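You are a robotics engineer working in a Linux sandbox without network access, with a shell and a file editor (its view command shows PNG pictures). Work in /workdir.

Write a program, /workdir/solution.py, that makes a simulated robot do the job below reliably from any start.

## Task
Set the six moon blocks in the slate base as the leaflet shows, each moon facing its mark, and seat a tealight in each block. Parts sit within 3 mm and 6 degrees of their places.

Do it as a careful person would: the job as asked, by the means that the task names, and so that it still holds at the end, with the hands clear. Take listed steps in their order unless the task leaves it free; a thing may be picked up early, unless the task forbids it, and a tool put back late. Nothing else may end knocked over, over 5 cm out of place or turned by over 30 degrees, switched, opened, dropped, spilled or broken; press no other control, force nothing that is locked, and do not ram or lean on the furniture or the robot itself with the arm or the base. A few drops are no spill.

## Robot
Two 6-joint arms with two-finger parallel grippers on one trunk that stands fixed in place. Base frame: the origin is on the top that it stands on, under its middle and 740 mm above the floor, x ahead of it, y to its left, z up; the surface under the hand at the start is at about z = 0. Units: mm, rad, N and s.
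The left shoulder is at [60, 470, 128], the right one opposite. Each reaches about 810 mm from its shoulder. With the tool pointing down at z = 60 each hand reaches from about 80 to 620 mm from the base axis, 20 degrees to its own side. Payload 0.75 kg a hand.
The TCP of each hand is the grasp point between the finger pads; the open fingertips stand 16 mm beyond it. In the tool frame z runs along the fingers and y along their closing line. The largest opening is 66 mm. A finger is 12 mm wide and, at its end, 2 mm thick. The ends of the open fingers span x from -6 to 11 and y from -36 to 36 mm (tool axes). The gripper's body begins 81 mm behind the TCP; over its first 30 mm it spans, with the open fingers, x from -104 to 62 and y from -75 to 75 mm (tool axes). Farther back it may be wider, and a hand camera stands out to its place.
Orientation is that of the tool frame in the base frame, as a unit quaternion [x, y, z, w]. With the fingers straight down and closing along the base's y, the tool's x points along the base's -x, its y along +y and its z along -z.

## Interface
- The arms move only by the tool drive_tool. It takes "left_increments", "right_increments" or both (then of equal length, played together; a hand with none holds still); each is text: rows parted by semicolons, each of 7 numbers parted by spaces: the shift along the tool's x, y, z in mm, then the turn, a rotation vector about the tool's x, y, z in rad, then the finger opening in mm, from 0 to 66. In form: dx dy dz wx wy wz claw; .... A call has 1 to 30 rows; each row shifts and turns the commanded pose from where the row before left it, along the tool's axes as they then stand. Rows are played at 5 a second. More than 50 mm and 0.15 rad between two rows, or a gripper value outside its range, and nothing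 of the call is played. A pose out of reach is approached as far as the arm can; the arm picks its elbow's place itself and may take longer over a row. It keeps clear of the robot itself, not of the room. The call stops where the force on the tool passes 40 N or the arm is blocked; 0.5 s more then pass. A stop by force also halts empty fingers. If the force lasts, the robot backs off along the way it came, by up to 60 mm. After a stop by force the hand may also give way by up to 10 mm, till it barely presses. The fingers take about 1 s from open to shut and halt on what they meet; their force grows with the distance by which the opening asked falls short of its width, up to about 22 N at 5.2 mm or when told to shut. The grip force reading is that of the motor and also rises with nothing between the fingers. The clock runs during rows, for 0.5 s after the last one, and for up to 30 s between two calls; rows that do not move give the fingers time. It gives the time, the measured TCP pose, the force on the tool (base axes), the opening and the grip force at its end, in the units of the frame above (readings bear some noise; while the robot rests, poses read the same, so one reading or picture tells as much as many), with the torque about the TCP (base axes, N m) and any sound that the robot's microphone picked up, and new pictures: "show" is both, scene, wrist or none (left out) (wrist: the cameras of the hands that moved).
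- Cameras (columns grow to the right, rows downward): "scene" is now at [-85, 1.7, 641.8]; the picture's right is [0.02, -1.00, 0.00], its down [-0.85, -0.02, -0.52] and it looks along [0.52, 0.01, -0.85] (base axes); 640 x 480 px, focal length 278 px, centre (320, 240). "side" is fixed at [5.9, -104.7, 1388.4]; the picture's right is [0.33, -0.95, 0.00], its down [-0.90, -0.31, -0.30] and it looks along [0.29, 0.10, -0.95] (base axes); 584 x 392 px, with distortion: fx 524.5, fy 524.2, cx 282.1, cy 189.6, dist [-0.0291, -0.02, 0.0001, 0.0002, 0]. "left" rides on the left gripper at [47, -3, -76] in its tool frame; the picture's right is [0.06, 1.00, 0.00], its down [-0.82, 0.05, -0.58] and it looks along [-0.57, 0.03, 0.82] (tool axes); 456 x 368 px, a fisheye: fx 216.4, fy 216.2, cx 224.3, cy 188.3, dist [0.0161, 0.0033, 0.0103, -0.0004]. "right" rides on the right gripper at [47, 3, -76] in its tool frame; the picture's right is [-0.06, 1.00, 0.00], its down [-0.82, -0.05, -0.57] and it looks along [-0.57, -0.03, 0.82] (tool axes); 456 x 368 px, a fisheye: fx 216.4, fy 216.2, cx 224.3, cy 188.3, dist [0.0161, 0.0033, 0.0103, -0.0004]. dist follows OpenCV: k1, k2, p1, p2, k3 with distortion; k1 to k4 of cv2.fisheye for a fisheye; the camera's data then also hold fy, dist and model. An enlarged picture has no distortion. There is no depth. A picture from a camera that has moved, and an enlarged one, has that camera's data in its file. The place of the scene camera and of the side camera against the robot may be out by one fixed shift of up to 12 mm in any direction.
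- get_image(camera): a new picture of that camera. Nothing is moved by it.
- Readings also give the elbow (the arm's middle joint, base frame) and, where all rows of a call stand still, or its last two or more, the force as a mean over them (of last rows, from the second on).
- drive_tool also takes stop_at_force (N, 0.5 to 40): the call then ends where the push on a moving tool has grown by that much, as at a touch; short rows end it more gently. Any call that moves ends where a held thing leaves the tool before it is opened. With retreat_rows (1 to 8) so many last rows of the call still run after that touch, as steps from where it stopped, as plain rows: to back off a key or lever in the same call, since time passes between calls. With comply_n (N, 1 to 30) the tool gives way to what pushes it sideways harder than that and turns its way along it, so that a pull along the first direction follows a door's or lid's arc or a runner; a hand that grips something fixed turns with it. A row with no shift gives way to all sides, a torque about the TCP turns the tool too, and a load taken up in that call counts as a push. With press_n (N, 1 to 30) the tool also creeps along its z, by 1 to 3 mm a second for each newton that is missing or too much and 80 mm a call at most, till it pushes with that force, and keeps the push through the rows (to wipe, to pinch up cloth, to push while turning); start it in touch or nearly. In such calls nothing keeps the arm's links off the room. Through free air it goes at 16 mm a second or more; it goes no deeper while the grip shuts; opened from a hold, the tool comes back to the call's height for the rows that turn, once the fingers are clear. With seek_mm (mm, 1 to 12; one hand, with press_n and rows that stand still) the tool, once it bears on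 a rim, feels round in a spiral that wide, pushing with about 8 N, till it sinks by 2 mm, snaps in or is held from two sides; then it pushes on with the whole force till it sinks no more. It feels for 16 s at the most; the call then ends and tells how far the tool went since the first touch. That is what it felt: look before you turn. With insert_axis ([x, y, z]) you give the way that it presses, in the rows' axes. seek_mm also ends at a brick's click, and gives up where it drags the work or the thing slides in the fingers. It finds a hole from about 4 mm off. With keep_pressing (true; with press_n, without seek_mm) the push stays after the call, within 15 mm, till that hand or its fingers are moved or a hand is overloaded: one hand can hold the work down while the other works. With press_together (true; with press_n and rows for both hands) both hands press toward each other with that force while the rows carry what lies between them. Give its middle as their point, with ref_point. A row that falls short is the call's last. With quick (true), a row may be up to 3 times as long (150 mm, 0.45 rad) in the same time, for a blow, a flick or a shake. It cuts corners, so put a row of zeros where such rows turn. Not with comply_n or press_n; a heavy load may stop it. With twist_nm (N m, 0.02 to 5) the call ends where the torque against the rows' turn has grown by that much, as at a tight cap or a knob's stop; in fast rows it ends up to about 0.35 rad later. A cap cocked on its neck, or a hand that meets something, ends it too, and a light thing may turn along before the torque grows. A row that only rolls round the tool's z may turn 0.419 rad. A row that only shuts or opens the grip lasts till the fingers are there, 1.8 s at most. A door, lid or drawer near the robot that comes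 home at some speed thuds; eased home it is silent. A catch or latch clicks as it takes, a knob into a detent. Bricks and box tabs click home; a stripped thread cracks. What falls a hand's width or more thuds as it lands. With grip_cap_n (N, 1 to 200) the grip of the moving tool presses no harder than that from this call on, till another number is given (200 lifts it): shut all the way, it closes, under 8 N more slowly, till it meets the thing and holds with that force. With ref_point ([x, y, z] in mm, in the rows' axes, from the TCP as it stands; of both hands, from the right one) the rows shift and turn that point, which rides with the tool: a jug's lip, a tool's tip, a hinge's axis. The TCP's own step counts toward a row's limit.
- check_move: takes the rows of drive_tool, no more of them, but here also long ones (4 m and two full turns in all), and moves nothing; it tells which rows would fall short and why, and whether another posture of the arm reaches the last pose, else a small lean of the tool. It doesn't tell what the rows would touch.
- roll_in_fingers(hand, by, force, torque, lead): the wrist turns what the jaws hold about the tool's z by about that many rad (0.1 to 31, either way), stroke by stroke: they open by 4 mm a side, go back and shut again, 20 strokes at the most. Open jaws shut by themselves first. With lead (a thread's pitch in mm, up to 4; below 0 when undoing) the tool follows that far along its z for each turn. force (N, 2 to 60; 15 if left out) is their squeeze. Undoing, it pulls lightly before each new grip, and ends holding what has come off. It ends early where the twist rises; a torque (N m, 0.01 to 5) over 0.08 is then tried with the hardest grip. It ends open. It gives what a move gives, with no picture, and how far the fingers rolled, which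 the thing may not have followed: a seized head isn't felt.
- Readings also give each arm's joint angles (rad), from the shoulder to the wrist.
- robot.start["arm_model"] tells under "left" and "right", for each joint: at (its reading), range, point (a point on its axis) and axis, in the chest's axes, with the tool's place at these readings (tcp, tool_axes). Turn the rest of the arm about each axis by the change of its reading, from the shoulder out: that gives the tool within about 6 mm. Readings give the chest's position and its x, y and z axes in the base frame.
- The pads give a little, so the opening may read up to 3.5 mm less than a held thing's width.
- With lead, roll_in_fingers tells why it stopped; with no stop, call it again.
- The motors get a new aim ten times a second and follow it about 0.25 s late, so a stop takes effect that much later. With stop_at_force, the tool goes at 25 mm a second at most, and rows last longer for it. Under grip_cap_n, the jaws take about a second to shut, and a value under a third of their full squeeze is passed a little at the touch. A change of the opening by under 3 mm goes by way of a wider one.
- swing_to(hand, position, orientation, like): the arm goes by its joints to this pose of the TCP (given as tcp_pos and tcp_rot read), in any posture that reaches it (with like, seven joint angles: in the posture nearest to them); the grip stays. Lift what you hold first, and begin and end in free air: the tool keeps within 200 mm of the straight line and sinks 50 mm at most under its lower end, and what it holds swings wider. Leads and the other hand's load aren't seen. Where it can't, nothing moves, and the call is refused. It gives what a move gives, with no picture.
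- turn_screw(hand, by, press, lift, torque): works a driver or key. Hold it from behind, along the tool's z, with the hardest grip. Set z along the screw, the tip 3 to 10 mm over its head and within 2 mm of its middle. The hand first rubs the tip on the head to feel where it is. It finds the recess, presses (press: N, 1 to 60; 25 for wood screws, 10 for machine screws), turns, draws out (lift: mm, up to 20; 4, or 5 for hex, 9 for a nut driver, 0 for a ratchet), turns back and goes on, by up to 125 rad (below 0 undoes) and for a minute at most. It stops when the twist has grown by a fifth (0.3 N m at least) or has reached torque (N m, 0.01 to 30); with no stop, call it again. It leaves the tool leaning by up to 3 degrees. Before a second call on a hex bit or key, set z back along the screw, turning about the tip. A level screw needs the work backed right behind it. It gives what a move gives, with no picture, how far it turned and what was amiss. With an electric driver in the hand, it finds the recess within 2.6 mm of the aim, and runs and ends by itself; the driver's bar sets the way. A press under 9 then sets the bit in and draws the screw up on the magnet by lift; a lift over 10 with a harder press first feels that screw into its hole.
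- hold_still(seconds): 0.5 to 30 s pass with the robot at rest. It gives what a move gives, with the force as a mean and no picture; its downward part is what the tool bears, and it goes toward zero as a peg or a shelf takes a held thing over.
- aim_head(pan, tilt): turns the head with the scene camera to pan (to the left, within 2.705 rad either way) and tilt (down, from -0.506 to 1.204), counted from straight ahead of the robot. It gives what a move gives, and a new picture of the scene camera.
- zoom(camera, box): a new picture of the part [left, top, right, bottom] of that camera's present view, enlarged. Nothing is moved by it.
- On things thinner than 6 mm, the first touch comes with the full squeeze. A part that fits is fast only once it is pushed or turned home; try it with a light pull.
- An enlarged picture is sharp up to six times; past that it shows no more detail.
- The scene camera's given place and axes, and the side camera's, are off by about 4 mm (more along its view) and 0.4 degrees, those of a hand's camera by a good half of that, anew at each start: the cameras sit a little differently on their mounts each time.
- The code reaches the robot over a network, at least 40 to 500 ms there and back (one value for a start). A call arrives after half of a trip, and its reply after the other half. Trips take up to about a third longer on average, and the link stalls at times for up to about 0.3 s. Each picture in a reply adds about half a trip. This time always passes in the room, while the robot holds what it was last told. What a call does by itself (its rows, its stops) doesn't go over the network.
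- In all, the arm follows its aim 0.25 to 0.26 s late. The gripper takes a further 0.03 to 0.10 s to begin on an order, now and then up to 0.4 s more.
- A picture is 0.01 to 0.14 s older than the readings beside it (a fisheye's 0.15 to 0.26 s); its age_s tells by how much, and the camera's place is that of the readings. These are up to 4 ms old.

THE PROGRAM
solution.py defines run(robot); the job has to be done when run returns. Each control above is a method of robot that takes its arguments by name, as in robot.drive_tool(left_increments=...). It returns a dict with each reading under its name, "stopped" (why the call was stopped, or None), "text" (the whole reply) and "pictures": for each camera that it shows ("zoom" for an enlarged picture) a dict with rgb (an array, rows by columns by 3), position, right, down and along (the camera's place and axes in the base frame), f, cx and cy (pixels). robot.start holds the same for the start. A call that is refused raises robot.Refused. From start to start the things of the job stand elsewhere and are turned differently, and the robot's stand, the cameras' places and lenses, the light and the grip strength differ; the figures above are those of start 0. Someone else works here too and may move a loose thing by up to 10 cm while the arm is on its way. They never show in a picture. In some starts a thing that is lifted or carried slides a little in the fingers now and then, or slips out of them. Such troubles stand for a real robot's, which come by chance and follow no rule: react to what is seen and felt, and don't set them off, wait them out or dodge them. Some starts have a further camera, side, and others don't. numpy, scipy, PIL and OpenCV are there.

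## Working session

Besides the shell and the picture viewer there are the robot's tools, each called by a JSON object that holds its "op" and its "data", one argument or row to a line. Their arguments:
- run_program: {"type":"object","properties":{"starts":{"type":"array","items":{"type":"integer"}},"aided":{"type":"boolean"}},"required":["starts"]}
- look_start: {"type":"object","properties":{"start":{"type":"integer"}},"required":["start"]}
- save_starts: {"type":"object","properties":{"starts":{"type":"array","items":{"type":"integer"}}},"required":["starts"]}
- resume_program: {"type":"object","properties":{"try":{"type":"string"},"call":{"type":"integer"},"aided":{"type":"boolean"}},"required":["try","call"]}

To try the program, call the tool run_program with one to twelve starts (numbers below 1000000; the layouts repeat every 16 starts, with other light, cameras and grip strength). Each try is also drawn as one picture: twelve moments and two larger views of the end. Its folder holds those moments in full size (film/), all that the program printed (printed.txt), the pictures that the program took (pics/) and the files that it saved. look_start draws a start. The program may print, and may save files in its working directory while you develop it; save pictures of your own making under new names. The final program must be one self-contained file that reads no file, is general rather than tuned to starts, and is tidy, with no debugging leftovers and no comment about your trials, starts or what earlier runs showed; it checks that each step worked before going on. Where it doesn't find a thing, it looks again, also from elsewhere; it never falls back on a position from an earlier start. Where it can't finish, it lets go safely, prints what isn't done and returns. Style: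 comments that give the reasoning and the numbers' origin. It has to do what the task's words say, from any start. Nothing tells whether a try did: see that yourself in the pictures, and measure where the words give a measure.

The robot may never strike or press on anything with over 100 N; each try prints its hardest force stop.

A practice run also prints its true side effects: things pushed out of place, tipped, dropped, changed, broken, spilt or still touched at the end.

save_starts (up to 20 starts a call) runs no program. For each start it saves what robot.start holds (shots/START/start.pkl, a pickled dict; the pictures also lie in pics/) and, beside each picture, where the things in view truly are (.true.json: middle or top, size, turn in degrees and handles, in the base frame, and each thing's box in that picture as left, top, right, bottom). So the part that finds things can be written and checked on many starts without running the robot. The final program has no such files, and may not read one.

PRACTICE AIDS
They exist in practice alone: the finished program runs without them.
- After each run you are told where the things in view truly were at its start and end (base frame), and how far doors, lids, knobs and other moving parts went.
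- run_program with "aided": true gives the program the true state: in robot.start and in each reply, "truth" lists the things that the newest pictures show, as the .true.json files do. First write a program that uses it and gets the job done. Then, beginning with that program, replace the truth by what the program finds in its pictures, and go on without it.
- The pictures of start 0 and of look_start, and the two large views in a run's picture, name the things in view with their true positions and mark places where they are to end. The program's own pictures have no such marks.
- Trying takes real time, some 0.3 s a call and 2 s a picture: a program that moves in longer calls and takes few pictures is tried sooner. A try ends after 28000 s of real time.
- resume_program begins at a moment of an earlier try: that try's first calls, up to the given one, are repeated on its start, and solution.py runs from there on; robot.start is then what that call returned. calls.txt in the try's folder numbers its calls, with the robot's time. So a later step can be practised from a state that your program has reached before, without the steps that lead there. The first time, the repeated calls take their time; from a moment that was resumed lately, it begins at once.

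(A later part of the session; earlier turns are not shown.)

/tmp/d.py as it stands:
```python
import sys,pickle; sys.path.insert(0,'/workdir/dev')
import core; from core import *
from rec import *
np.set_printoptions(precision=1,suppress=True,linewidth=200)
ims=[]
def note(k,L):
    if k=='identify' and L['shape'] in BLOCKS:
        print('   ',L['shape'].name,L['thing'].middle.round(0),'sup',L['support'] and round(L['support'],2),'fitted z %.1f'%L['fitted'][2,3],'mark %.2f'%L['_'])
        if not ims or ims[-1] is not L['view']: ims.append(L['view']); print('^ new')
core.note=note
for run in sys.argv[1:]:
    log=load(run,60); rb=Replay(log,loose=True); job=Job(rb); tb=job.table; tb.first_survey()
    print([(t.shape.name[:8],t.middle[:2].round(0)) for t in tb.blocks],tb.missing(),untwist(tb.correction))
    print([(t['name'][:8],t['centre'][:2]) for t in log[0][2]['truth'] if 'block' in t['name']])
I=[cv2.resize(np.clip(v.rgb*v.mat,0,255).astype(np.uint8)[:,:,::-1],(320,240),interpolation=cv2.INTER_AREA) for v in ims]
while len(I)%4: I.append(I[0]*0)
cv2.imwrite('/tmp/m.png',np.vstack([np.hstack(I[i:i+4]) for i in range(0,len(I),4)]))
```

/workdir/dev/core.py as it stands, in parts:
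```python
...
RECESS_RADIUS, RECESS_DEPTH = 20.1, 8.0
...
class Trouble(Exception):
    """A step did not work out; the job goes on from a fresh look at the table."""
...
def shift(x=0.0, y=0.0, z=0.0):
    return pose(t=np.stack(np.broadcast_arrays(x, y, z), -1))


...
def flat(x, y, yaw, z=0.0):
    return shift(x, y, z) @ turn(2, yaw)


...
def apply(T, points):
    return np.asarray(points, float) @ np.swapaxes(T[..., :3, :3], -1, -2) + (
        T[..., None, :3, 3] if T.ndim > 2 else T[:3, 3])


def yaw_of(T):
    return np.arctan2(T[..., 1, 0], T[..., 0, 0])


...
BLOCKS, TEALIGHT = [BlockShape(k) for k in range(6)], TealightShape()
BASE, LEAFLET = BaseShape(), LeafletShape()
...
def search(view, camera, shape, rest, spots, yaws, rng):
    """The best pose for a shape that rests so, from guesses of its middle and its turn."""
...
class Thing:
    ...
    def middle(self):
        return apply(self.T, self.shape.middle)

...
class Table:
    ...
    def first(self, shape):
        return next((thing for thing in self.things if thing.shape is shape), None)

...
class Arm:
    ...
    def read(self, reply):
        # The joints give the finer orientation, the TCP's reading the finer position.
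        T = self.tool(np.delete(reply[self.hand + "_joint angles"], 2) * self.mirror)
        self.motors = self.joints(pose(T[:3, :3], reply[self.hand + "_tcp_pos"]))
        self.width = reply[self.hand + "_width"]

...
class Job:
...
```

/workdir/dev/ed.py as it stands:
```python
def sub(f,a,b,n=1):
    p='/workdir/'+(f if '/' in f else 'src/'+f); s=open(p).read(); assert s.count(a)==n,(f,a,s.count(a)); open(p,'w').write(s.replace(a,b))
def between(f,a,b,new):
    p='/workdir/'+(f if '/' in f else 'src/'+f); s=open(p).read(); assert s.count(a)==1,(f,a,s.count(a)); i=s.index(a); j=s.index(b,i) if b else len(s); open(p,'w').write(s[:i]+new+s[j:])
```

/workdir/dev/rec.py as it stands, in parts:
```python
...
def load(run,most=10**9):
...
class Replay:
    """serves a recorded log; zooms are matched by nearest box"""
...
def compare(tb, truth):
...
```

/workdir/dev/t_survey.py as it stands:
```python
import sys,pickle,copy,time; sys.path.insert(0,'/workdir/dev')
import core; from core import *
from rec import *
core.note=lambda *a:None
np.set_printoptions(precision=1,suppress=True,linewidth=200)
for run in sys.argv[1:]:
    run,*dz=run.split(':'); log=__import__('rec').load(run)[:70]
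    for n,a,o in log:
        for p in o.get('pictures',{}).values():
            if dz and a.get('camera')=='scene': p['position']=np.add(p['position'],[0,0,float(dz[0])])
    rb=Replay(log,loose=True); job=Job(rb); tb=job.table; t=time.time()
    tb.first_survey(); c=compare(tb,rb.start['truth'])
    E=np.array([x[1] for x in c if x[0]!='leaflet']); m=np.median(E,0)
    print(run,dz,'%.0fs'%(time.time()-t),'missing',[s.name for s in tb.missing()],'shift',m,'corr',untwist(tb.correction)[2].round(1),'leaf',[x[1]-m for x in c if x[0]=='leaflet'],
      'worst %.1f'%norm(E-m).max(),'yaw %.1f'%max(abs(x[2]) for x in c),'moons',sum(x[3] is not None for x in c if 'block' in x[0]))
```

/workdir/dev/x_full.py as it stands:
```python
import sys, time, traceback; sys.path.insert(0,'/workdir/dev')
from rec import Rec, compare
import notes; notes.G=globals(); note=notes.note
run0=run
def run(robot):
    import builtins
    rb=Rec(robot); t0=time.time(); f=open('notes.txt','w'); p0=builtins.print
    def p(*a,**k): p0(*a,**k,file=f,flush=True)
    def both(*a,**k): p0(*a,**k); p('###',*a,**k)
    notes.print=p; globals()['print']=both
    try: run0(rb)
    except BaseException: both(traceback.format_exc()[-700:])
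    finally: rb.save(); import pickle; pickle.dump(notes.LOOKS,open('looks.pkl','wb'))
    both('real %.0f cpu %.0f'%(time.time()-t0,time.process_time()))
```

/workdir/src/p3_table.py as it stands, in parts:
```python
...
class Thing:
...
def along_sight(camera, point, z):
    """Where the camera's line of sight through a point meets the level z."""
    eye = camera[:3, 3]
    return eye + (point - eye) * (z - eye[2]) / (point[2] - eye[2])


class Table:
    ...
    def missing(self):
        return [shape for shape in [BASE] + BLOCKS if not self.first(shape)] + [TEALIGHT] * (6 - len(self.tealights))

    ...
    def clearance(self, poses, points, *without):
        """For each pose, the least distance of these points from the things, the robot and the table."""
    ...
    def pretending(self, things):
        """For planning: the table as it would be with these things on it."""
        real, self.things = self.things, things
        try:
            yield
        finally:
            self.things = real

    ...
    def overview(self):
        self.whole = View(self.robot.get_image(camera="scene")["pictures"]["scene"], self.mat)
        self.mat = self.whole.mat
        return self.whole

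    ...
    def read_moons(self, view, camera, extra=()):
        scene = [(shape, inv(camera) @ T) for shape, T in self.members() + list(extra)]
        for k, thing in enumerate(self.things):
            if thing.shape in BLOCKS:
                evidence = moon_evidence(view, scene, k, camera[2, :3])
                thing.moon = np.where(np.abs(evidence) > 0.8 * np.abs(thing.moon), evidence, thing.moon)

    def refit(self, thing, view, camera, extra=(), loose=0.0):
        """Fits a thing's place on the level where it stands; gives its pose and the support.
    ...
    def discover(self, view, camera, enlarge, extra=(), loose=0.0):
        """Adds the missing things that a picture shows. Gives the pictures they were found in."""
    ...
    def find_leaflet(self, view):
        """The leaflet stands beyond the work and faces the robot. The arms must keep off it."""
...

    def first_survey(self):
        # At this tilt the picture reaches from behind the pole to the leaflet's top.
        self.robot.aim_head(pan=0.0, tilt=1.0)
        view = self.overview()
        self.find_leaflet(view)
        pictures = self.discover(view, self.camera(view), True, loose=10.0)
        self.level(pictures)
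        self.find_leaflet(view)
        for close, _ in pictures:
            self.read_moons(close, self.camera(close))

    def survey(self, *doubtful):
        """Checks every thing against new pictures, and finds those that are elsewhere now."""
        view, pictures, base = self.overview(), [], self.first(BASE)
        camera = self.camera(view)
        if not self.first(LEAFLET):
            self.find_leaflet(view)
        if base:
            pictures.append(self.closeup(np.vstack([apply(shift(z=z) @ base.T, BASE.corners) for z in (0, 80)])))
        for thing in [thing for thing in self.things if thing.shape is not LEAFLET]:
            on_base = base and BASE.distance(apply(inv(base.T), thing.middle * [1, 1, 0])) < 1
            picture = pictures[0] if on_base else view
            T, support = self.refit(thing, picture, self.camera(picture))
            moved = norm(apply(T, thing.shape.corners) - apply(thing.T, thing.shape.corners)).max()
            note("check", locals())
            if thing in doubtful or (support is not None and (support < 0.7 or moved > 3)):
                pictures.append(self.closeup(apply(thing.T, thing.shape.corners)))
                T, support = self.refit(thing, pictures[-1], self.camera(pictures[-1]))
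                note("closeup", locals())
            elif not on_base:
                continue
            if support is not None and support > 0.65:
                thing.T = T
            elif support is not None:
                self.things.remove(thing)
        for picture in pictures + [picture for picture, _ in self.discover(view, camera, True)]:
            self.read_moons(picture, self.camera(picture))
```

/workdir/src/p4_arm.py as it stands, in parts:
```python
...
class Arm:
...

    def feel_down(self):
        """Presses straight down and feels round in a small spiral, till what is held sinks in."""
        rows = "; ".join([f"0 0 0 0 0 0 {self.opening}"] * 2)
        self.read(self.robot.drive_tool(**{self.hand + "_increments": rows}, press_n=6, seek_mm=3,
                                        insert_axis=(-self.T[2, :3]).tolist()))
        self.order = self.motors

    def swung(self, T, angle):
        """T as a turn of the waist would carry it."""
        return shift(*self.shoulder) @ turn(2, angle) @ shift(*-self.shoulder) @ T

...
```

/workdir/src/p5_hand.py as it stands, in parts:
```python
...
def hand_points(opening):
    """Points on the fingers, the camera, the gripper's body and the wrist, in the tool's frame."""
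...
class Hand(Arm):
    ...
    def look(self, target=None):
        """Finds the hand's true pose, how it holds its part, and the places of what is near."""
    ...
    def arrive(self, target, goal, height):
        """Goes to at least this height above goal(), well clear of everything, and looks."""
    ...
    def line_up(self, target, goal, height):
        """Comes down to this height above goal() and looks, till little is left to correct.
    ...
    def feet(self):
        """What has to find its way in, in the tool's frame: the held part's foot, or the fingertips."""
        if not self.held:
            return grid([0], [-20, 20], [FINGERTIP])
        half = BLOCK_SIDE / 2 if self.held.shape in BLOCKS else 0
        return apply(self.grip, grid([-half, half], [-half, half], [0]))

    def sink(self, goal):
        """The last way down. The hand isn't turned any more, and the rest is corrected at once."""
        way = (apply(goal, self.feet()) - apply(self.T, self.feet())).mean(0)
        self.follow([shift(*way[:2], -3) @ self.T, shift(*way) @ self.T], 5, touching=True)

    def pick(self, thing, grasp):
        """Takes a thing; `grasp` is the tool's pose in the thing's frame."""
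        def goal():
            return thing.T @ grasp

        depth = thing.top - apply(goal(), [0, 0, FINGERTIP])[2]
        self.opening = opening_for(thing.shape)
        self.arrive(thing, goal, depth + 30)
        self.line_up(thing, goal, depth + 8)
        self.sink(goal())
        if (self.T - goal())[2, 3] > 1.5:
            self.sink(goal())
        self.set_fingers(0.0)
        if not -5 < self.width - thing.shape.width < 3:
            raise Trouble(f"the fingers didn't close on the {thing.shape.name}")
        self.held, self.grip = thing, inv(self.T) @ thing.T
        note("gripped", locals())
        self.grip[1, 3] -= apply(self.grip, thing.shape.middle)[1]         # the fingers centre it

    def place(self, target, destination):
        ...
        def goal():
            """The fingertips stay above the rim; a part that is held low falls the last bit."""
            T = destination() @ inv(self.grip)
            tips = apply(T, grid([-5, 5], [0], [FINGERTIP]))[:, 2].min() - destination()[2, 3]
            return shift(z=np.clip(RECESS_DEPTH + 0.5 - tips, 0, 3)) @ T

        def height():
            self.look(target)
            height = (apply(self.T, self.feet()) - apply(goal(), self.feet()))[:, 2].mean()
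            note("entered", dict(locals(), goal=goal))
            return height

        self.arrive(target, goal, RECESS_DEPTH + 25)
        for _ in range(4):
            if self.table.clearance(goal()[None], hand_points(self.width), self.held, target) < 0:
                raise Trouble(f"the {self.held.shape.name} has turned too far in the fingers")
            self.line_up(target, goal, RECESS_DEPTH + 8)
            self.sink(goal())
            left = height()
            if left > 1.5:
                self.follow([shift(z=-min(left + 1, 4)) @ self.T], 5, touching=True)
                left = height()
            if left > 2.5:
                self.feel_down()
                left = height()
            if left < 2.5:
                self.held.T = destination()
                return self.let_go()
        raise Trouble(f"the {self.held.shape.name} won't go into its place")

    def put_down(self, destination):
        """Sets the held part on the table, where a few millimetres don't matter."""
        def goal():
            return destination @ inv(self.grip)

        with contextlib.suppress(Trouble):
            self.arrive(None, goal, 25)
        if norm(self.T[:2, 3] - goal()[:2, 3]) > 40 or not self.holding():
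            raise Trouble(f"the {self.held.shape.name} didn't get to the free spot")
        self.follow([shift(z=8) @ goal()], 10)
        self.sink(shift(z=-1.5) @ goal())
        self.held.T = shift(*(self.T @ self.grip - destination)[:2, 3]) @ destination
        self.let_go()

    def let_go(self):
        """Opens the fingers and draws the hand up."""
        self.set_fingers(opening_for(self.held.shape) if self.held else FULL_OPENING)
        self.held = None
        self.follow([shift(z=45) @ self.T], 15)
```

```bash
cd /workdir; export OMP_NUM_THREADS=1; cp -r src /tmp/src_016; cat > /tmp/e.py <<'EOF'
import sys; sys.path.insert(0,'/workdir/dev')
from ed import *
between('p3_table.py','    def first_survey(self):','    def survey(self','''    def tell_apart(self, pictures):
        """Shares out the blocks' names by height, which needs a levelled camera.

        Seen from straight above, a step of 6 mm makes a block only 1 % larger. Heights come
        out right to about 1 mm then, all of them some 1.5 mm low.
        """
        found = [(view, thing) for view, thing in pictures if thing.shape in BLOCKS]
        costs, poses = np.zeros((len(found), len(BLOCKS))), {}
        for (k, (view, thing)), shape in itertools.product(enumerate(found), BLOCKS):
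            camera, level = self.camera(view), thing.T[2, 3]
            top = along_sight(camera, apply(thing.T, [0, 0, thing.shape.height]), level + shape.height)
            poses[k, shape.phase] = flat(*top[:2], yaw_of(thing.T), level)
            with self.pretending([other for other in self.things if other is not thing]):
                T, support = self.refit(Thing(shape, poses[k, shape.phase]), view, camera, loose=10.0)
            costs[k, shape.phase] = min(((T[2, 3] + 1.5 - level) / 10) ** 2, 1) - (support or 0)
        note("apart", dict(costs=costs))
        for k, phase in zip(*linear_sum_assignment(costs)):
            found[k][1].shape, found[k][1].T = BLOCKS[phase], poses[k, phase]

    def first_survey(self):
        # At this tilt the picture reaches from behind the pole to the leaflet's top.
        self.robot.aim_head(pan=0.0, tilt=1.0)
        view, pictures = self.overview(), []
        self.find_leaflet(view)
        for _ in range(2):
            pictures += self.discover(view, self.camera(view), True, loose=10.0)
            self.level(pictures)
            self.tell_apart(pictures)
        self.find_leaflet(view)
        for close, _ in pictures:
            self.read_moons(close, self.camera(close))

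''')
between('p4_arm.py','    def feel_down(self):','    def swung(','')
between('p5_hand.py','        def height():','    def put_down(','''        self.arrive(target, goal, RECESS_DEPTH + 25)
        for _ in range(4):
            if self.table.clearance(goal()[None], hand_points(self.width), self.held, target) < 0:
                raise Trouble(f"the {self.held.shape.name} has turned too far in the fingers")
            self.line_up(target, goal, RECESS_DEPTH + 8)
            # A part that is more than halfway in drops the rest of the way.
            if self.work_in(target, goal) < RECESS_DEPTH / 2:
                self.held.T = destination()
                return self.let_go()
        raise Trouble(f"the {self.held.shape.name} won't go into its place")

''')
sub('p5_hand.py','''    def pick(self, thing, grasp):''','''    def work_in(self, target, goal):
        """Sinks the held part to goal(), and gives how far its foot stays above that.

        Where it stops short, on the rim or by the joints' friction, the aim goes past the goal by
        what the picture shows to be missing. Steps of 2.5 mm keep the push under about 20 N.
        """
        lead = np.zeros(3)
        for _ in range(3):
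            self.sink(shift(*lead) @ goal())
            self.look(target)
            miss = apply(self.T, self.feet()) - apply(goal(), self.feet())
            note("entered", dict(locals(), height=miss[:, 2].max()))
            if miss[:, 2].max() < 2:
                break
            lead -= np.clip(miss.mean(0), -2.5, 2.5)
        return miss[:, 2].max()

    def pick(self, thing, grasp):''')
EOF
python3 /tmp/e.py; python3 dev/build.py dev/x_full.py; python3 /tmp/d.py 016_start14 016_start15 | grep -v '^   \|^\^'; python3 dev/t_survey.py 016_start14 016_start15 016_start14:8 016_start14:-8 016_start15:8 016_start15:-8 016_start4 014_start7
```

```text
1682 lines
[('full moo', array([134., 129.])), ('half moo', array([  43., -120.])), ('wide cre', array([227., 382.])), ('thin cre', array([ 226., -454.])), ('gibbous ', array([392., 271.])), ('nearly f', array([ 480., -219.]))] [] [ 1.1  1.7  3.7  0.  -0.  -0. ]
[('thin cre', [233.0, -454.0]), ('wide cre', [235.0, 380.0]), ('half moo', [51.0, -120.0]), ('gibbous ', [400.0, 269.0]), ('nearly f', [488.0, -220.0]), ('full moo', [142.0, 127.0])]
[('nearly f', array([ 180., -318.])), ('gibbous ', array([118.,  66.])), ('thin cre', array([ 93., -85.])), ('full moo', array([514., 279.])), ('wide cre', array([335., 433.])), ('half moo', array([ 458., -264.]))] [] [ 0.4 -1.1 11.  -0.  -0.  -0. ]
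[('thin cre', [91.0, -87.0]), ('wide cre', [329.0, 431.0]), ('half moo', [458.0, -263.0]), ('gibbous ', [115.0, 64.0]), ('nearly f', [180.0, -319.0]), ('full moo', [509.0, 279.0])]
016_start14 [] 8s missing [] shift [-7.7  0.9  0. ] corr 3.7 leaf [] worst 0.9 yaw 0.5 moons 2
016_start15 [] 8s missing [] shift [2.  1.7 0. ] corr 11.0 leaf [array([-9.1, -6.6, -1.9])] worst 4.0 yaw 1.0 moons 2
016_start14 ['8'] 8s missing [] shift [-7.7  0.9  0. ] corr -4.3 leaf [] worst 0.9 yaw 0.5 moons 2
016_start14 ['-8'] 9s missing [] shift [-7.7  0.9  0. ] corr 11.7 leaf [] worst 0.9 yaw 0.5 moons 2
016_start15 ['8'] 9s missing [] shift [1.9 1.7 0. ] corr 3.0 leaf [array([-9. , -6.6, -1.9])] worst 4.0 yaw 1.1 moons 2
016_start15 ['-8'] 9s missing [] shift [1.9 1.7 0. ] corr 19.0 leaf [array([-9.1, -6.7, -1.9])] worst 4.0 yaw 1.1 moons 2
016_start4 [] 9s missing [] shift [-0.2 -4.8  0. ] corr 11.0 leaf [array([-10.8,   0.9,  -1.9])] worst 3.6 yaw 0.9 moons 2
014_start7 [] 11s missing [] shift [-0.9  2.9  0. ] corr 12.4 leaf [array([-8.4, -2.6, -1.9])] worst 2.3 yaw 0.7 moons 1
```

```bash
cd /workdir; export OMP_NUM_THREADS=1; cat > /tmp/lv2.py <<'EOF'
import sys,pickle; sys.path.insert(0,'/workdir/dev')
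import core; from core import *
from rec import *
np.set_printoptions(precision=1,suppress=True,linewidth=200)
core.note=lambda *a:None
for run in sys.argv[1:]:
    log=load(run,45); rb=Replay(log,loose=True); job=Job(rb); tb=job.table
    tb.first_survey(); c=compare(tb,rb.start['truth'])
    m=np.median([x[1] for x in c],0)
    print(run,[t for t in rb.start['truth'] if 'leaf' in t['name']])
    for th,x in zip(tb.things,c): print('  ',x[0][:12],th.middle[:2].round(0),(x[1]-m)[:2],'%.1f'%x[2])
    if not tb.first(LEAFLET):
        cv2.imwrite('/tmp/m.png',np.clip(tb.whole.rgb*tb.mat,0,255).astype(np.uint8)[:,:,::-1])
EOF
python3 /tmp/lv2.py 016_start14 016_start15
```

```text
016_start14 [{'name': 'leaflet', 'centre': [563.0, 79.0, 133.0], 'size': [420.0, 193.0, 265.0], 'yaw': -90.0, 'tilt': 0, 'foot_top_z': [0.0, 265.0]}]
   slate base [300. -76.] [-0.2  0. ] -0.1
   full moon bl [134. 129.] [-0.4  0.7] 0.0
   half moon bl [  43. -120.] [-0.2 -0.7] 0.3
   wide crescen [227. 382.] [-0.4  0.8] -0.5
   thin crescen [ 226. -454.] [ 0.4 -0.8] -0.2
   gibbous moon [392. 271.] [0.  0.8] -0.4
   nearly full  [ 480. -219.] [-0.4 -0.1] 0.1
   tealight [ 113. -261.] [ 0.4 -0.4] 0.0
   tealight [173.  34.] [ 0.2 -0.2] 0.0
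   tealight [ 205. -211.] [0.2 0.2] 0.0
   tealight [ 266. -332.] [-0.2 -0.6] 0.0
   tealight [315. 204.] [0.  0.6] 0.0
   tealight [379. 169.] [0.2 0.5] 0.0
016_start15 [{'name': 'leaflet', 'centre': [627.0, -63.0, 133.0], 'size': [420.0, 193.0, 265.0], 'yaw': -91.0, 'tilt': 0, 'foot_top_z': [0.0, 265.0]}]
   slate base [362. -31.] [-0.  -0.9] -0.2
   nearly full  [ 180. -318.] [-2.  -0.2] 0.0
   gibbous moon [118.  66.] [1.  0.9] -0.4
   thin crescen [ 93. -85.] [-0.3  0.8] -0.1
   full moon bl [514. 279.] [ 3.3 -2. ] -1.0
   wide crescen [335. 433.] [4.1 0.4] -0.6
   half moon bl [ 458. -264.] [-1.7 -2.4] -0.3
   tealight [ 213. -175.] [-0.9  0.2] 0.0
   tealight [212.   8.] [0.2 0.5] 0.0
   tealight [235. 226.] [2.7 0.7] 0.0
   tealight [268. 103.] [1.8 0.2] 0.0
   tealight [ 301. -368.] [-2.6 -1.4] 0.0
   tealight [479. -87.] [ 0.  -2.4] 0.0
   leaflet [620. -68.] [-9.  -6.4] -0.8
```

View /tmp/m.png

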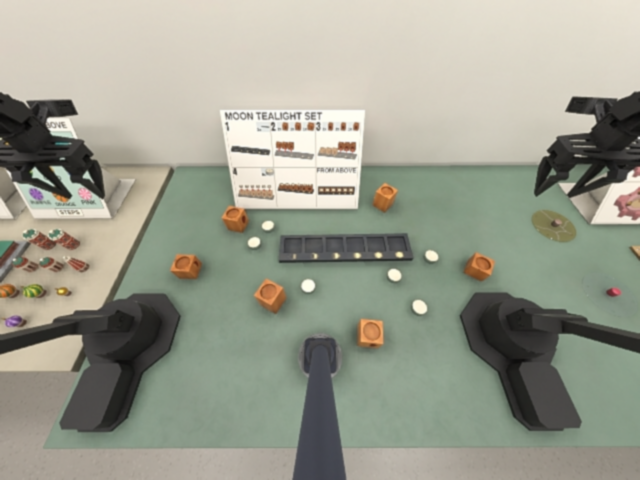

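```bash
cd /workdir; export OMP_NUM_THREADS=1; cat > /tmp/lf.py <<'EOF'
import sys,pickle,glob; sys.path.insert(0,'/workdir/dev')
import core; from core import *
from rec import *
np.set_printoptions(precision=1,suppress=True,linewidth=200)
core.note=lambda *a:None
for run in sys.argv[1:]:
    log=load(run,45); rb=Replay(log,loose=True); job=Job(rb); tb=job.table
    rb.aim_head(); view=tb.overview(); tr=[t for t in rb.start['truth'] if 'leaf' in t['name']][0]
    out=[]
    for k in range(5):
        guesses = tb.rng.uniform([300, -450, -2.1], [900, 450, -1.05], (36000, 3))
        T, m = search(view, tb.camera(view), LEAFLET, np.eye(4), guesses, guesses[:, 2], tb.rng)
        l=Thing(LEAFLET,T); l.T,s=tb.refit(l,view,tb.camera(view))
        out.append('%s %.0f m%.2f s%.2f'%((l.middle-tr['centre'])[:2].round(0),np.degrees(yaw_of(l.T))-tr['yaw'],m,s or 0))
    print(run,out)
EOF
python3 /tmp/lf.py 015_start10 015_start11 015_start13 016_start0 016_start12 016_start14 016_start15 016_start2 016_start4 016_start5 016_start9 014_start3 014_start6 014_start7 014_start8; grep -c . runs/016_start14/notes.txt; python3 - <<'EOF'
import pickle,glob
for f in sorted(glob.glob('/workdir/runs/016_start14/state*.pkl'))[:5]: print(f,[k for k,_,_ in pickle.load(open(f,'rb'))['things']])
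EOF
```

```text
015_start10 ['[-30.  -3.] -0 m3.74 s0.69', '[-30.  -3.] -0 m3.73 s0.70', '[-30.  -3.] -1 m3.73 s0.70', '[-30.  -3.] -0 m3.74 s0.69', '[-30.  -3.] -0 m3.74 s0.69']
015_start11 ['[-17.   0.] -1 m3.73 s0.91', '[-17.   0.] -1 m3.73 s0.91', '[-17.   1.] -1 m3.74 s0.89', '[-17.   0.] -1 m3.73 s0.91', '[-17.   0.] -1 m3.73 s0.91']
015_start13 ['[-21.   5.] -0 m3.69 s1.00', '[-21.   5.] 0 m3.69 s1.00', '[-21.   5.] 0 m3.69 s1.00', '[-21.   5.] -0 m3.65 s1.00', '[-21.   5.] -0 m3.63 s1.00']
016_start0 ['[-12. -11.] 1 m3.15 s0.75', '[-13. -11.] 1 m3.45 s0.75', '[-12. -11.] 1 m3.36 s0.75', '[-12. -11.] 1 m3.46 s0.75', '[-12. -11.] 1 m3.45 s0.75']
016_start12 ['[-37. -11.] -1 m3.47 s0.77', '[-29.  -6.] -4 m3.32 s0.59', '[-37. -11.] -1 m3.52 s0.77', '[-37. -11.] -1 m3.52 s0.77', '[-36.  -2.] -1 m3.58 s0.78']
016_start14 ['[ 82. -17.] 1 m2.80 s0.36', '[ 81. -17.] 1 m2.81 s0.36', '[-27.  -0.] -0 m3.48 s0.72', '[ 79. -16.] -1 m2.86 s0.47', '[-27.  -0.] -0 m3.60 s0.72']
016_start15 ['[-30.   4.] -1 m3.76 s0.80', '[-30.   4.] -1 m3.75 s0.80', '[-30.   4.] -1 m3.76 s0.80', '[-30.  -2.] -1 m3.76 s0.79', '[-30.   4.] -1 m3.76 s0.80']
016_start2 ['[-33.  -5.] 0 m3.79 s0.93', '[-33.  -5.] 0 m3.76 s0.92', '[-33.  -5.] 0 m3.79 s0.92', '[-32.  -5.] 0 m3.77 s0.93', '[-33.  -5.] 0 m3.78 s0.94']
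016_start4 ['[-16.  -2.] 0 m3.71 s0.70', '[-16.  -2.] 0 m3.70 s0.70', '[-16.  -2.] 0 m3.72 s0.70', '[-16.  -2.] 0 m3.72 s0.70', '[-16.  -2.] 0 m3.73 s0.70']
016_start5 ['[-14.  -7.] 0 m3.66 s0.71', '[-14.  -7.] 0 m3.64 s0.71', '[-14.  -7.] 0 m3.65 s0.71', '[-14.  -7.] 0 m3.66 s0.71', '[-14.  -7.] 0 m3.67 s0.71']
016_start9 ['[ -9. -14.] -0 m3.49 s0.83', '[ -9. -14.] -0 m3.50 s0.84', '[ -9. -14.] -0 m3.50 s0.84', '[-9. -7.] -0 m3.37 s0.85', '[-9. -7.] -0 m3.36 s0.85']
014_start3 ['[-34.   9.] 0 m3.46 s0.76', '[-34.   9.] 0 m3.47 s0.76', '[-34.   1.] -0 m3.44 s0.76', '[-34.   9.] 0 m3.47 s0.76', '[-34.   0.] -0 m3.42 s0.76']
014_start6 ['[-30.   1.] -1 m3.57 s0.76', '[-30.   1.] -1 m3.57 s0.76', '[-30.   1.] -1 m3.55 s0.76', '[-30.   1.] -1 m3.42 s0.75', '[-30.   1.] -1 m3.58 s0.75']
014_start7 ['[-29.   5.] -0 m3.74 s0.86', '[-28.   4.] -1 m3.75 s0.94', '[-28.   4.] -1 m3.75 s0.94', '[-29.   5.] -0 m3.75 s0.86', '[-29.   5.] -0 m3.75 s0.86']
014_start8 ['[-25.  -3.] 0 m3.69 s0.99', '[-25.  -3.] 0 m3.66 s0.99', '[-25.  -3.] -0 m3.67 s0.99', '[-25.  -3.] 0 m3.69 s0.99', '[-25.  -3.] 0 m3.69 s0.99']
236
/workdir/runs/016_start14/state0000.pkl []
/workdir/runs/016_start14/state0023.pkl [1, 8, 6, 4, 3, 5, 7, 2, 2, 2, 2, 2, 2]
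/workdir/runs/016_start14/state0025.pkl [1, 8, 6, 4, 3, 5, 7, 2, 2, 2, 2, 2, 2]
/workdir/runs/016_start14/state0028.pkl [1, 8, 6, 4, 3, 5, 7, 2, 2, 2, 2, 2, 2]
/workdir/runs/016_start14/state0030.pkl [1, 8, 6, 4, 3, 5, 7, 2, 2, 2, 2, 2, 2]
```

```bash
cd /workdir; export OMP_NUM_THREADS=1; cat > /tmp/e.py <<'EOF'
import sys; sys.path.insert(0,'/workdir/dev')
from ed import *
between('p3_table.py','        guesses = self.rng.uniform([300, -450','        leaflet.T, support','''        self.things = [thing for thing in self.things if thing.shape is not LEAFLET]
        # The wall behind it is as white as its paper, so each band of distances is searched by itself.
        bands = [self.rng.uniform([x, -450, -2.1], [x + 100, 450, -1.05], (9000, 3)) for x in range(300, 900, 100)]
        tries = [search(view, self.camera(view), LEAFLET, np.eye(4), band, band[:, 2], self.rng) for band in bands]
        leaflet = Thing(LEAFLET, max(tries, key=lambda entry: entry[1])[0])
''')
EOF
python3 /tmp/e.py; python3 dev/build.py dev/x_full.py; cat > /tmp/lf.py <<'EOF'
import sys,pickle,glob,time; sys.path.insert(0,'/workdir/dev')
import core; from core import *
from rec import *
np.set_printoptions(precision=1,suppress=True,linewidth=200)
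core.note=lambda *a:None
for run in sys.argv[1:]:
    log=load(run,45); rb=Replay(log,loose=True); job=Job(rb); tb=job.table
    rb.aim_head(); view=tb.overview(); tr=[t for t in rb.start['truth'] if 'leaf' in t['name']][0]
    out=[]; t=time.time()
    for k in range(5):
        tb.find_leaflet(view); l=tb.first(LEAFLET)
        out.append('%s %.0f'%((l.middle-tr['centre'])[:2].round(0),np.degrees(yaw_of(l.T))-tr['yaw']) if l else None)
    print(run,out,'%.1f'%((time.time()-t)/5))
EOF
python3 /tmp/lf.py 015_start10 015_start11 015_start13 016_start0 016_start12 016_start14 016_start15 016_start2 016_start4 016_start5 016_start9 014_start3 014_start6 014_start7 014_start8; python3 dev/sim.py 0 14 15
```

```text
1683 lines
015_start10 ['[-30.  -3.] -0', '[-30.  -3.] -0', '[-30.  -3.] -0', '[-30.  -3.] -1', '[-30.  -3.] -0'] 0.8
015_start11 ['[-17.   1.] -1', '[-17.   1.] -1', '[-17.   1.] -1', '[-17.   1.] -1', '[-17.   1.] -1'] 0.5
015_start13 ['[-21.   5.] -0', '[-21.   5.] 0', '[-22.   5.] 0', '[-22.   5.] 0', '[-21.   5.] 0'] 0.5
016_start0 ['[-12. -11.] 1', '[-12. -11.] 1', '[-12. -11.] 1', '[-12. -11.] 1', '[-12. -11.] 1'] 0.6
016_start12 ['[-36.  -2.] -1', '[-36.  -2.] -1', '[-36.  -2.] -1', '[-36.  -2.] -1', '[-37. -11.] -1'] 0.9
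016_start14 ['[-27.  -0.] -0', '[-27.  -0.] -0', '[-27.  -0.] -0', '[-27.  -0.] -0', '[-27.  -0.] -0'] 0.4
016_start15 ['[-30.   4.] -1', '[-30.  -2.] -1', '[-30.  -2.] -1', '[-30.   4.] -1', '[-30.   4.] -1'] 0.5
016_start2 ['[-33.  -6.] -0', '[-33.  -6.] -0', '[-33.  -6.] -0', '[-33.  -6.] -0', '[-33.  -6.] -0'] 0.5
016_start4 ['[-16.  -2.] 0', '[-16.  -2.] 0', '[-16.  -2.] 0', '[-16.  -2.] 0', '[-16.  -2.] 0'] 0.5
016_start5 ['[-14.  -7.] 0', '[-14.  -7.] 0', '[-14.  -7.] 0', '[-14.  -6.] -0', '[-14.  -7.] 0'] 0.5
016_start9 ['[ -9. -14.] -0', '[-9. -7.] -0', '[-9. -7.] -0', '[-9. -7.] -0', '[ -9. -14.] -0'] 0.5
014_start3 ['[-34.   9.] 0', '[-34.   9.] 0', '[-34.   0.] -0', '[-34.   0.] -0', '[-34.   9.] 0'] 0.6
014_start6 ['[-30.   1.] -1', '[-30.   1.] -1', '[-30.   1.] -1', '[-30.   1.] -1', '[-30.   1.] -1'] 0.6
014_start7 ['[-29.   5.] -0', '[-29.   5.] -0', '[-28.   2.] -1', '[-29.   5.] -0', '[-28.   2.] -1'] 0.7
014_start8 ['[-25.  -3.] 0', '[-25.  -3.] 0', '[-25.  -3.] 0', '[-25.  -3.] 0', '[-25.  -3.] 0'] 0.6
0 OK moves 15 room-making 0 peeks 9 room 0.5 rows 1889 13s []
14 OK moves 12 room-making 0 peeks 6 room 0.7 rows 1524 11s []
15 OK moves 13 room-making 0 peeks 5 room 0.5 rows 1565 12s []
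```

```bash
cd /workdir; cat > dev/build.py <<'EOF'
import glob,sys,re
parts=sorted(glob.glob('/workdir/src/p*.py'))
src=''.join(open(p).read() for p in parts).rstrip()+'\n'
open('/workdir/dev/core.py','w').write(src)
if len(sys.argv)>1:
    if sys.argv[1]=='final':
        src=re.sub(r'(?m)^ *note\(".*\)\n','',src); assert 'note(' not in src
        compile(src,'solution.py','exec'); open('/workdir/solution.py','w').write(src)
    else: open('/workdir/solution.py','w').write(src+'\n\n'+open(sys.argv[1]).read())
print(len(src.splitlines()),'lines')
EOF
python3 dev/build.py final; python3 dev/build.py dev/x_full.py
```

```text
1671 lines
1683 lines
```

{"op": "run_program", "data": {
  "starts": [25,30,31,17,19,22],
  "aided": true
}}

```text
start 25: the program ran to its end; ended at 654 s after 329 calls; force stops 0; side effects: none; picture: runs/017_start25/film.png
truly, at the start (base frame, mm): slate base middle [351.0, -116.0, 8.0], turned -87.0 degrees; thin crescent moon block middle [186.0, -90.0, 23.0], turned 147.0 degrees; wide crescent moon block middle [302.0, 361.0, 26.0], turned -49.0 degrees; half moon block middle [281.0, -394.0, 29.0], turned 156.0 degrees; gibbous moon block middle [111.0, 265.0, 32.0], turned -34.0 degrees; nearly full moon block middle [445.0, -397.0, 35.0], turned -32.0 degrees; full moon block middle [443.0, 254.0, 38.0], turned 160.0 degrees; unlit tealight middle [204.0, 259.0, 9.0], turned 86.0 degrees; unlit tealight middle [233.0, 99.0, 9.0], turned -73.0 degrees; unlit tealight middle [37.0, -197.0, 9.0], turned 149.0 degrees; unlit tealight middle [124.0, 24.0, 9.0], turned -101.0 degrees; unlit tealight middle [227.0, 163.0, 9.0], turned 155.0 degrees; unlit tealight middle [132.0, -197.0, 9.0], turned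 158.0 degrees; tent spire middle [195.0, 700.0, 34.0], turned -90.0 degrees; leaflet middle [528.0, -34.0, 133.0], turned -91.0 degrees
truly, at the end (base frame, mm): slate base middle [351.0, -115.0, 8.0], turned -87.0 degrees; thin crescent moon block middle [349.0, 45.0, 31.0], turned -87.0 degrees; wide crescent moon block middle [353.0, -19.0, 34.0], turned -86.0 degrees; half moon block middle [356.0, -84.0, 37.0], turned -87.0 degrees; gibbous moon block middle [360.0, -147.0, 40.0], turned -87.0 degrees; nearly full moon block middle [364.0, -210.0, 43.0], turned -87.0 degrees; full moon block middle [367.0, -275.0, 46.0], turned -87.0 degrees; unlit tealight middle [352.0, -19.0, 60.0], turned 117.0 degrees; unlit tealight middle [368.0, -275.0, 84.0], turned 108.0 degrees; unlit tealight middle [356.0, -83.0, 66.0], turned -99.0 degrees; unlit tealight middle [360.0, -147.0, 72.0], turned -132.0 degrees; unlit tealight middle [348.0, 45.0, 54.0], turned -48.0 degrees; unlit tealight middle [363.0, -210.0, 78.0], turned 80.0 degrees; tent spire middle [195.0, 700.0, 34.0], turned -90.0 degrees; top dome middle [115.0, 700.0, 23.0], turned -90.0 degrees; cracked pane middle [345.0, -770.0, 12.0], turned -90.0 degrees
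the thin crescent block is no longer where it was
All six blocks are set, each with its tealight.
real 850 cpu 114

start 30: the program ran to its end; ended at 624 s after 281 calls; force stops 0; side effects: none; picture: runs/017_start30/film.png
truly, at the start (base frame, mm): slate base middle [308.0, -77.0, 8.0], turned -89.0 degrees; thin crescent moon block middle [233.0, -454.0, 23.0], turned 57.0 degrees; wide crescent moon block middle [235.0, 380.0, 26.0], turned -2.0 degrees; half moon block middle [51.0, -120.0, 29.0], turned -96.0 degrees; gibbous moon block middle [400.0, 269.0, 32.0], turned -14.0 degrees; nearly full moon block middle [488.0, -221.0, 35.0], turned 49.0 degrees; full moon block middle [142.0, 127.0, 38.0], turned 61.0 degrees; unlit tealight middle [323.0, 203.0, 9.0], turned 80.0 degrees; unlit tealight middle [388.0, 168.0, 9.0], turned -139.0 degrees; unlit tealight middle [180.0, 33.0, 9.0], turned 100.0 degrees; unlit tealight middle [212.0, -212.0, 9.0], turned 175.0 degrees; unlit tealight middle [274.0, -332.0, 9.0], turned 62.0 degrees; unlit tealight middle [120.0, -262.0, 9.0], turned -16.0 degrees; leaflet middle [563.0, 79.0, 133.0], turned -90.0 degrees
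truly, at the end (base frame, mm): slate base middle [308.0, -77.0, 8.0], turned -89.0 degrees; thin crescent moon block middle [312.0, 84.0, 31.0], turned -89.0 degrees; wide crescent moon block middle [314.0, 19.0, 34.0], turned -89.0 degrees; half moon block middle [315.0, -46.0, 37.0], turned -89.0 degrees; gibbous moon block middle [315.0, -109.0, 40.0], turned -89.0 degrees; nearly full moon block middle [316.0, -173.0, 43.0], turned -89.0 degrees; full moon block middle [317.0, -237.0, 46.0], turned -89.0 degrees; unlit tealight middle [313.0, 84.0, 54.0], turned -169.0 degrees; unlit tealight middle [314.0, 20.0, 60.0], turned 158.0 degrees; unlit tealight middle [317.0, -173.0, 78.0], turned -44.0 degrees; unlit tealight middle [317.0, -236.0, 84.0], turned 64.0 degrees; unlit tealight middle [315.0, -46.0, 66.0], turned 66.0 degrees; unlit tealight middle [316.0, -109.0, 72.0], turned -4.0 degrees; tent spire middle [245.0, 700.0, 34.0], turned -90.0 degrees; top dome middle [165.0, 700.0, 23.0], turned -90.0 degrees; large dome middle [165.0, 775.0, 30.0], turned -90.0 degrees
the left arm fell short: stopped in row 9 (left hand): the held thing left the tool; the commanded pose is now the measured one
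All six blocks are set, each with its tealight.
real 765 cpu 101

start 31: the program ran to its end; ended at 649 s after 327 calls; force stops 0; side effects: none; picture: runs/017_start31/film.png
truly, at the start (base frame, mm): slate base middle [360.0, -32.0, 8.0], turned -90.0 degrees; thin crescent moon block middle [91.0, -87.0, 23.0], turned 89.0 degrees; wide crescent moon block middle [329.0, 431.0, 26.0], turned -56.0 degrees; half moon block middle [458.0, -263.0, 29.0], turned 90.0 degrees; gibbous moon block middle [115.0, 64.0, 32.0], turned 42.0 degrees; nearly full moon block middle [180.0, -319.0, 35.0], turned -156.0 degrees; full moon block middle [509.0, 279.0, 38.0], turned 142.0 degrees; unlit tealight middle [264.0, 101.0, 9.0], turned -165.0 degrees; unlit tealight middle [477.0, -86.0, 9.0], turned -108.0 degrees; unlit tealight middle [230.0, 224.0, 9.0], turned -113.0 degrees; unlit tealight middle [302.0, -368.0, 9.0], turned 33.0 degrees; unlit tealight middle [210.0, 6.0, 9.0], turned -120.0 degrees; unlit tealight middle [212.0, -177.0, 9.0], turned -51.0 degrees; leaflet middle [627.0, -63.0, 133.0], turned -91.0 degrees
truly, at the end (base frame, mm): slate base middle [360.0, -32.0, 8.0], turned -90.0 degrees; thin crescent moon block middle [366.0, 129.0, 31.0], turned -90.0 degrees; wide crescent moon block middle [366.0, 64.0, 34.0], turned -89.0 degrees; half moon block middle [366.0, 0.0, 37.0], turned -90.0 degrees; gibbous moon block middle [367.0, -64.0, 40.0], turned -90.0 degrees; nearly full moon block middle [367.0, -127.0, 43.0], turned -90.0 degrees; full moon block middle [368.0, -191.0, 46.0], turned -90.0 degrees; unlit tealight middle [365.0, 64.0, 60.0], turned -98.0 degrees; unlit tealight middle [366.0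, -64.0, 72.0], turned -76.0 degrees; unlit tealight middle [366.0, 129.0, 54.0], turned -8.0 degrees; unlit tealight middle [368.0, -191.0, 84.0], turned -136.0 degrees; unlit tealight middle [367.0, 0.0, 66.0], turned 158.0 degrees; unlit tealight middle [367.0, -127.0, 78.0], turned 0.0 degrees; tent spire middle [295.0, 700.0, 34.0], turned -90.0 degrees; top dome middle [215.0, 700.0, 23.0], turned -90.0 degrees; large dome middle [215.0, 775.0, 30.0], turned -90.0 degrees
the half moon block is no longer where it was
All six blocks are set, each with its tealight.
real 865 cpu 117

start 17: the program ran to its end; ended at 718 s after 295 calls; force stops 0; side effects: none; picture: runs/017_start17/film.png
truly, at the start (base frame, mm): slate base middle [336.0, -4.0, 8.0], turned -90.0 degrees; thin crescent moon block middle [223.0, -361.0, 23.0], turned -114.0 degrees; wide crescent moon block middle [198.0, 360.0, 26.0], turned 33.0 degrees; half moon block middle [113.0, -238.0, 29.0], turned 49.0 degrees; gibbous moon block middle [172.0, 264.0, 32.0], turned 91.0 degrees; nearly full moon block middle [464.0, -204.0, 35.0], turned -111.0 degrees; full moon block middle [462.0, 218.0, 38.0], turned 12.0 degrees; unlit tealight middle [174.0, -84.0, 9.0], turned 17.0 degrees; unlit tealight middle [292.0, 268.0, 9.0], turned 164.0 degrees; unlit tealight middle [456.0, 103.0, 9.0], turned 78.0 degrees; unlit tealight middle [180.0, 86.0, 9.0], turned 13.0 degrees; unlit tealight middle [320.0, -360.0, 9.0], turned -59.0 degrees; unlit tealight middle [247.0, -159.0, 9.0], turned 0.0 degrees; leaflet middle [629.0, -30.0, 133.0], turned -90.0 degrees
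truly, at the end (base frame, mm): slate base middle [336.0, -4.0, 8.0], turned -90.0 degrees; thin crescent moon block middle [343.0, 156.0, 31.0], turned -90.0 degrees; wide crescent moon block middle [343.0, 92.0, 34.0], turned -90.0 degrees; half moon block middle [342.0, 28.0, 37.0], turned -90.0 degrees; gibbous moon block middle [343.0, -35.0, 40.0], turned -90.0 degrees; nearly full moon block middle [342.0, -100.0, 43.0], turned -90.0 degrees; full moon block middle [343.0, -164.0, 46.0], turned -90.0 degrees; unlit tealight middle [343.0, -100.0, 78.0], turned 44.0 degrees; unlit tealight middle [343.0, 92.0, 60.0], turned 108.0 degrees; unlit tealight middle [342.0, 28.0, 66.0], turned 54.0 degrees; unlit tealight middle [342.0, 157.0, 54.0], turned -26.0 degrees; unlit tealight middle [344.0, -35.0, 72.0], turned -169.0 degrees; unlit tealight middle [342.0, -163.0, 84.0], turned 31.0 degrees; tent spire middle [295.0, 700.0, 34.0], turned -90.0 degrees; top dome middle [215.0, 700.0, 23.0], turned -90.0 degrees; large dome middle [215.0, 775.0, 30.0], turned -90.0 degrees
All six blocks are set, each with its tealight.
real 854 cpu 107

start 19: the program ran to its end; ended at 686 s after 314 calls; force stops 0; side effects: none; picture: runs/017_start19/film.png
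truly, at the start (base frame, mm): slate base middle [378.0, 70.0, 8.0], turned -90.0 degrees; thin crescent moon block middle [116.0, -36.0, 23.0], turned -4.0 degrees; wide crescent moon block middle [544.0, 331.0, 26.0], turned -89.0 degrees; half moon block middle [336.0, -181.0, 29.0], turned 31.0 degrees; gibbous moon block middle [498.0, 411.0, 32.0], turned 46.0 degrees; nearly full moon block middle [476.0, -71.0, 35.0], turned -47.0 degrees; full moon block middle [197.0, 402.0, 38.0], turned 120.0 degrees; unlit tealight middle [113.0, 208.0, 9.0], turned 82.0 degrees; unlit tealight middle [485.0, 189.0, 9.0], turned 0.0 degrees; unlit tealight middle [480.0, 87.0, 9.0], turned -5.0 degrees; unlit tealight middle [284.0, 360.0, 9.0], turned -106.0 degrees; unlit tealight middle [208.0, 178.0, 9.0], turned 49.0 degrees; unlit tealight middle [222.0, 60.0, 9.0], turned 171.0 degrees; cracked pane middle [445.0, -670.0, 12.0], turned -90.0 degrees; new pane middle [210.0, -700.0, 12.0], turned -70.0 degrees; leaflet middle [629.0, 70.0, 133.0], turned -90.0 degrees
truly, at the end (base frame, mm): slate base middle [378.0, 70.0, 8.0], turned -90.0 degrees; thin crescent moon block middle [385.0, 229.0, 31.0], turned -90.0 degrees; wide crescent moon block middle [385.0, 166.0, 34.0], turned -90.0 degrees; half moon block middle [385.0, 103.0, 37.0], turned -90.0 degrees; gibbous moon block middle [385.0, 38.0, 40.0], turned -89.0 degrees; nearly full moon block middle [385.0, -26.0, 43.0], turned -90.0 degrees; full moon block middle [385.0, -90.0, 46.0], turned -90.0 degrees; unlit tealight middle [385.0, 230.0, 54.0], turned -82.0 degrees; unlit tealight middle [385.0, 102.0, 66.0], turned -150.0 degrees; unlit tealight middle [386.0, 38.0, 72.0], turned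 -55.0 degrees; unlit tealight middle [385.0, -25.0, 78.0], turned 148.0 degrees; unlit tealight middle [386.0, 166.0, 60.0], turned 67.0 degrees; unlit tealight middle [385.0, -89.0, 84.0], turned 152.0 degrees; new pane middle [210.0, -700.0, 12.0], turned -70.0 degrees; cracked pane middle [445.0, -670.0, 12.0], turned -90.0 degrees; tent spire middle [295.0, 800.0, 34.0], turned -90.0 degrees
All six blocks are set, each with its tealight.
real 879 cpu 109

start 22: the program ran to its end; ended at 814 s after 343 calls; force stops 0; side effects: none; picture: runs/017_start22/film.png
truly, at the start (base frame, mm): slate base middle [328.0, 70.0, 8.0], turned -90.0 degrees; thin crescent moon block middle [196.0, -260.0, 23.0], turned 44.0 degrees; wide crescent moon block middle [361.0, 334.0, 26.0], turned -90.0 degrees; half moon block middle [334.0, -344.0, 29.0], turned 19.0 degrees; gibbous moon block middle [188.0, 98.0, 32.0], turned -134.0 degrees; nearly full moon block middle [562.0, -221.0, 35.0], turned -121.0 degrees; full moon block middle [422.0, 111.0, 38.0], turned 78.0 degrees; unlit tealight middle [193.0, 264.0, 9.0], turned -132.0 degrees; unlit tealight middle [477.0, 412.0, 9.0], turned 175.0 degrees; unlit tealight middle [238.0, -63.0, 9.0], turned -138.0 degrees; unlit tealight middle [227.0, 394.0, 9.0], turned -120.0 degrees; unlit tealight middle [121.0, -22.0, 9.0], turned 66.0 degrees; unlit tealight middle [80.0, 118.0, 9.0], turned 153.0 degrees; leaflet middle [579.0, 70.0, 133.0], turned -90.0 degrees
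truly, at the end (base frame, mm): slate base middle [328.0, 70.0, 8.0], turned -90.0 degrees; thin crescent moon block middle [335.0, 229.0, 35.0], turned -89.0 degrees; wide crescent moon block middle [361.0, 334.0, 26.0], turned -90.0 degrees; half moon block middle [334.0, -344.0, 29.0], turned 19.0 degrees; gibbous moon block middle [188.0, 98.0, 32.0], turned -134.0 degrees; nearly full moon block middle [562.0, -221.0, 35.0], turned -121.0 degrees; full moon block middle [422.0, 111.0, 38.0], turned 78.0 degrees; unlit tealight middle [193.0, 264.0, 9.0], turned -132.0 degrees; unlit tealight middle [477.0, 412.0, 9.0], turned 175.0 degrees; unlit tealight middle [238.0, -63.0, 9.0], turned -138.0 degrees; unlit tealight middle [227.0, 394.0, 9.0], turned -120.0 degrees; unlit tealight middle [121.0, -22.0, 9.0], turned 66.0 degrees; unlit tealight middle [80.0, 118.0, 9.0], turned 153.0 degrees; cracked pane middle [395.0, -670.0, 12.0], turned -90.0 degrees; new pane middle [160.0, -700.0, 12.0], turned -70.0 degrees
the thin crescent block has slipped in the fingers
the thin crescent block is no longer where it was
the thin crescent block is no longer where it was
the thin crescent block is no longer where it was
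the thin crescent block is no longer where it was
the thin crescent block is no longer where it was
the thin crescent block is no longer where it was
the thin crescent block is no longer where it was
the thin crescent block is no longer where it was
the thin crescent block is no longer where it was
the thin crescent block is no longer where it was
the thin crescent block is no longer where it was
the thin crescent block is no longer where it was
the thin crescent block is no longer where it was
the thin crescent block is no longer where it was
the thin crescent block is not set; the wide crescent block is not set; the half moon block is not set; the gibbous moon block is not set; the nearly full moon block is not set; the full moon block is not set; the thin crescent block has no tealight; the wide crescent block has no tealight; the half moon block has no tealight; the gibbous moon block has no tealight; the nearly full moon block has no tealight; the full moon block has no tealight
real 930 cpu 151
```

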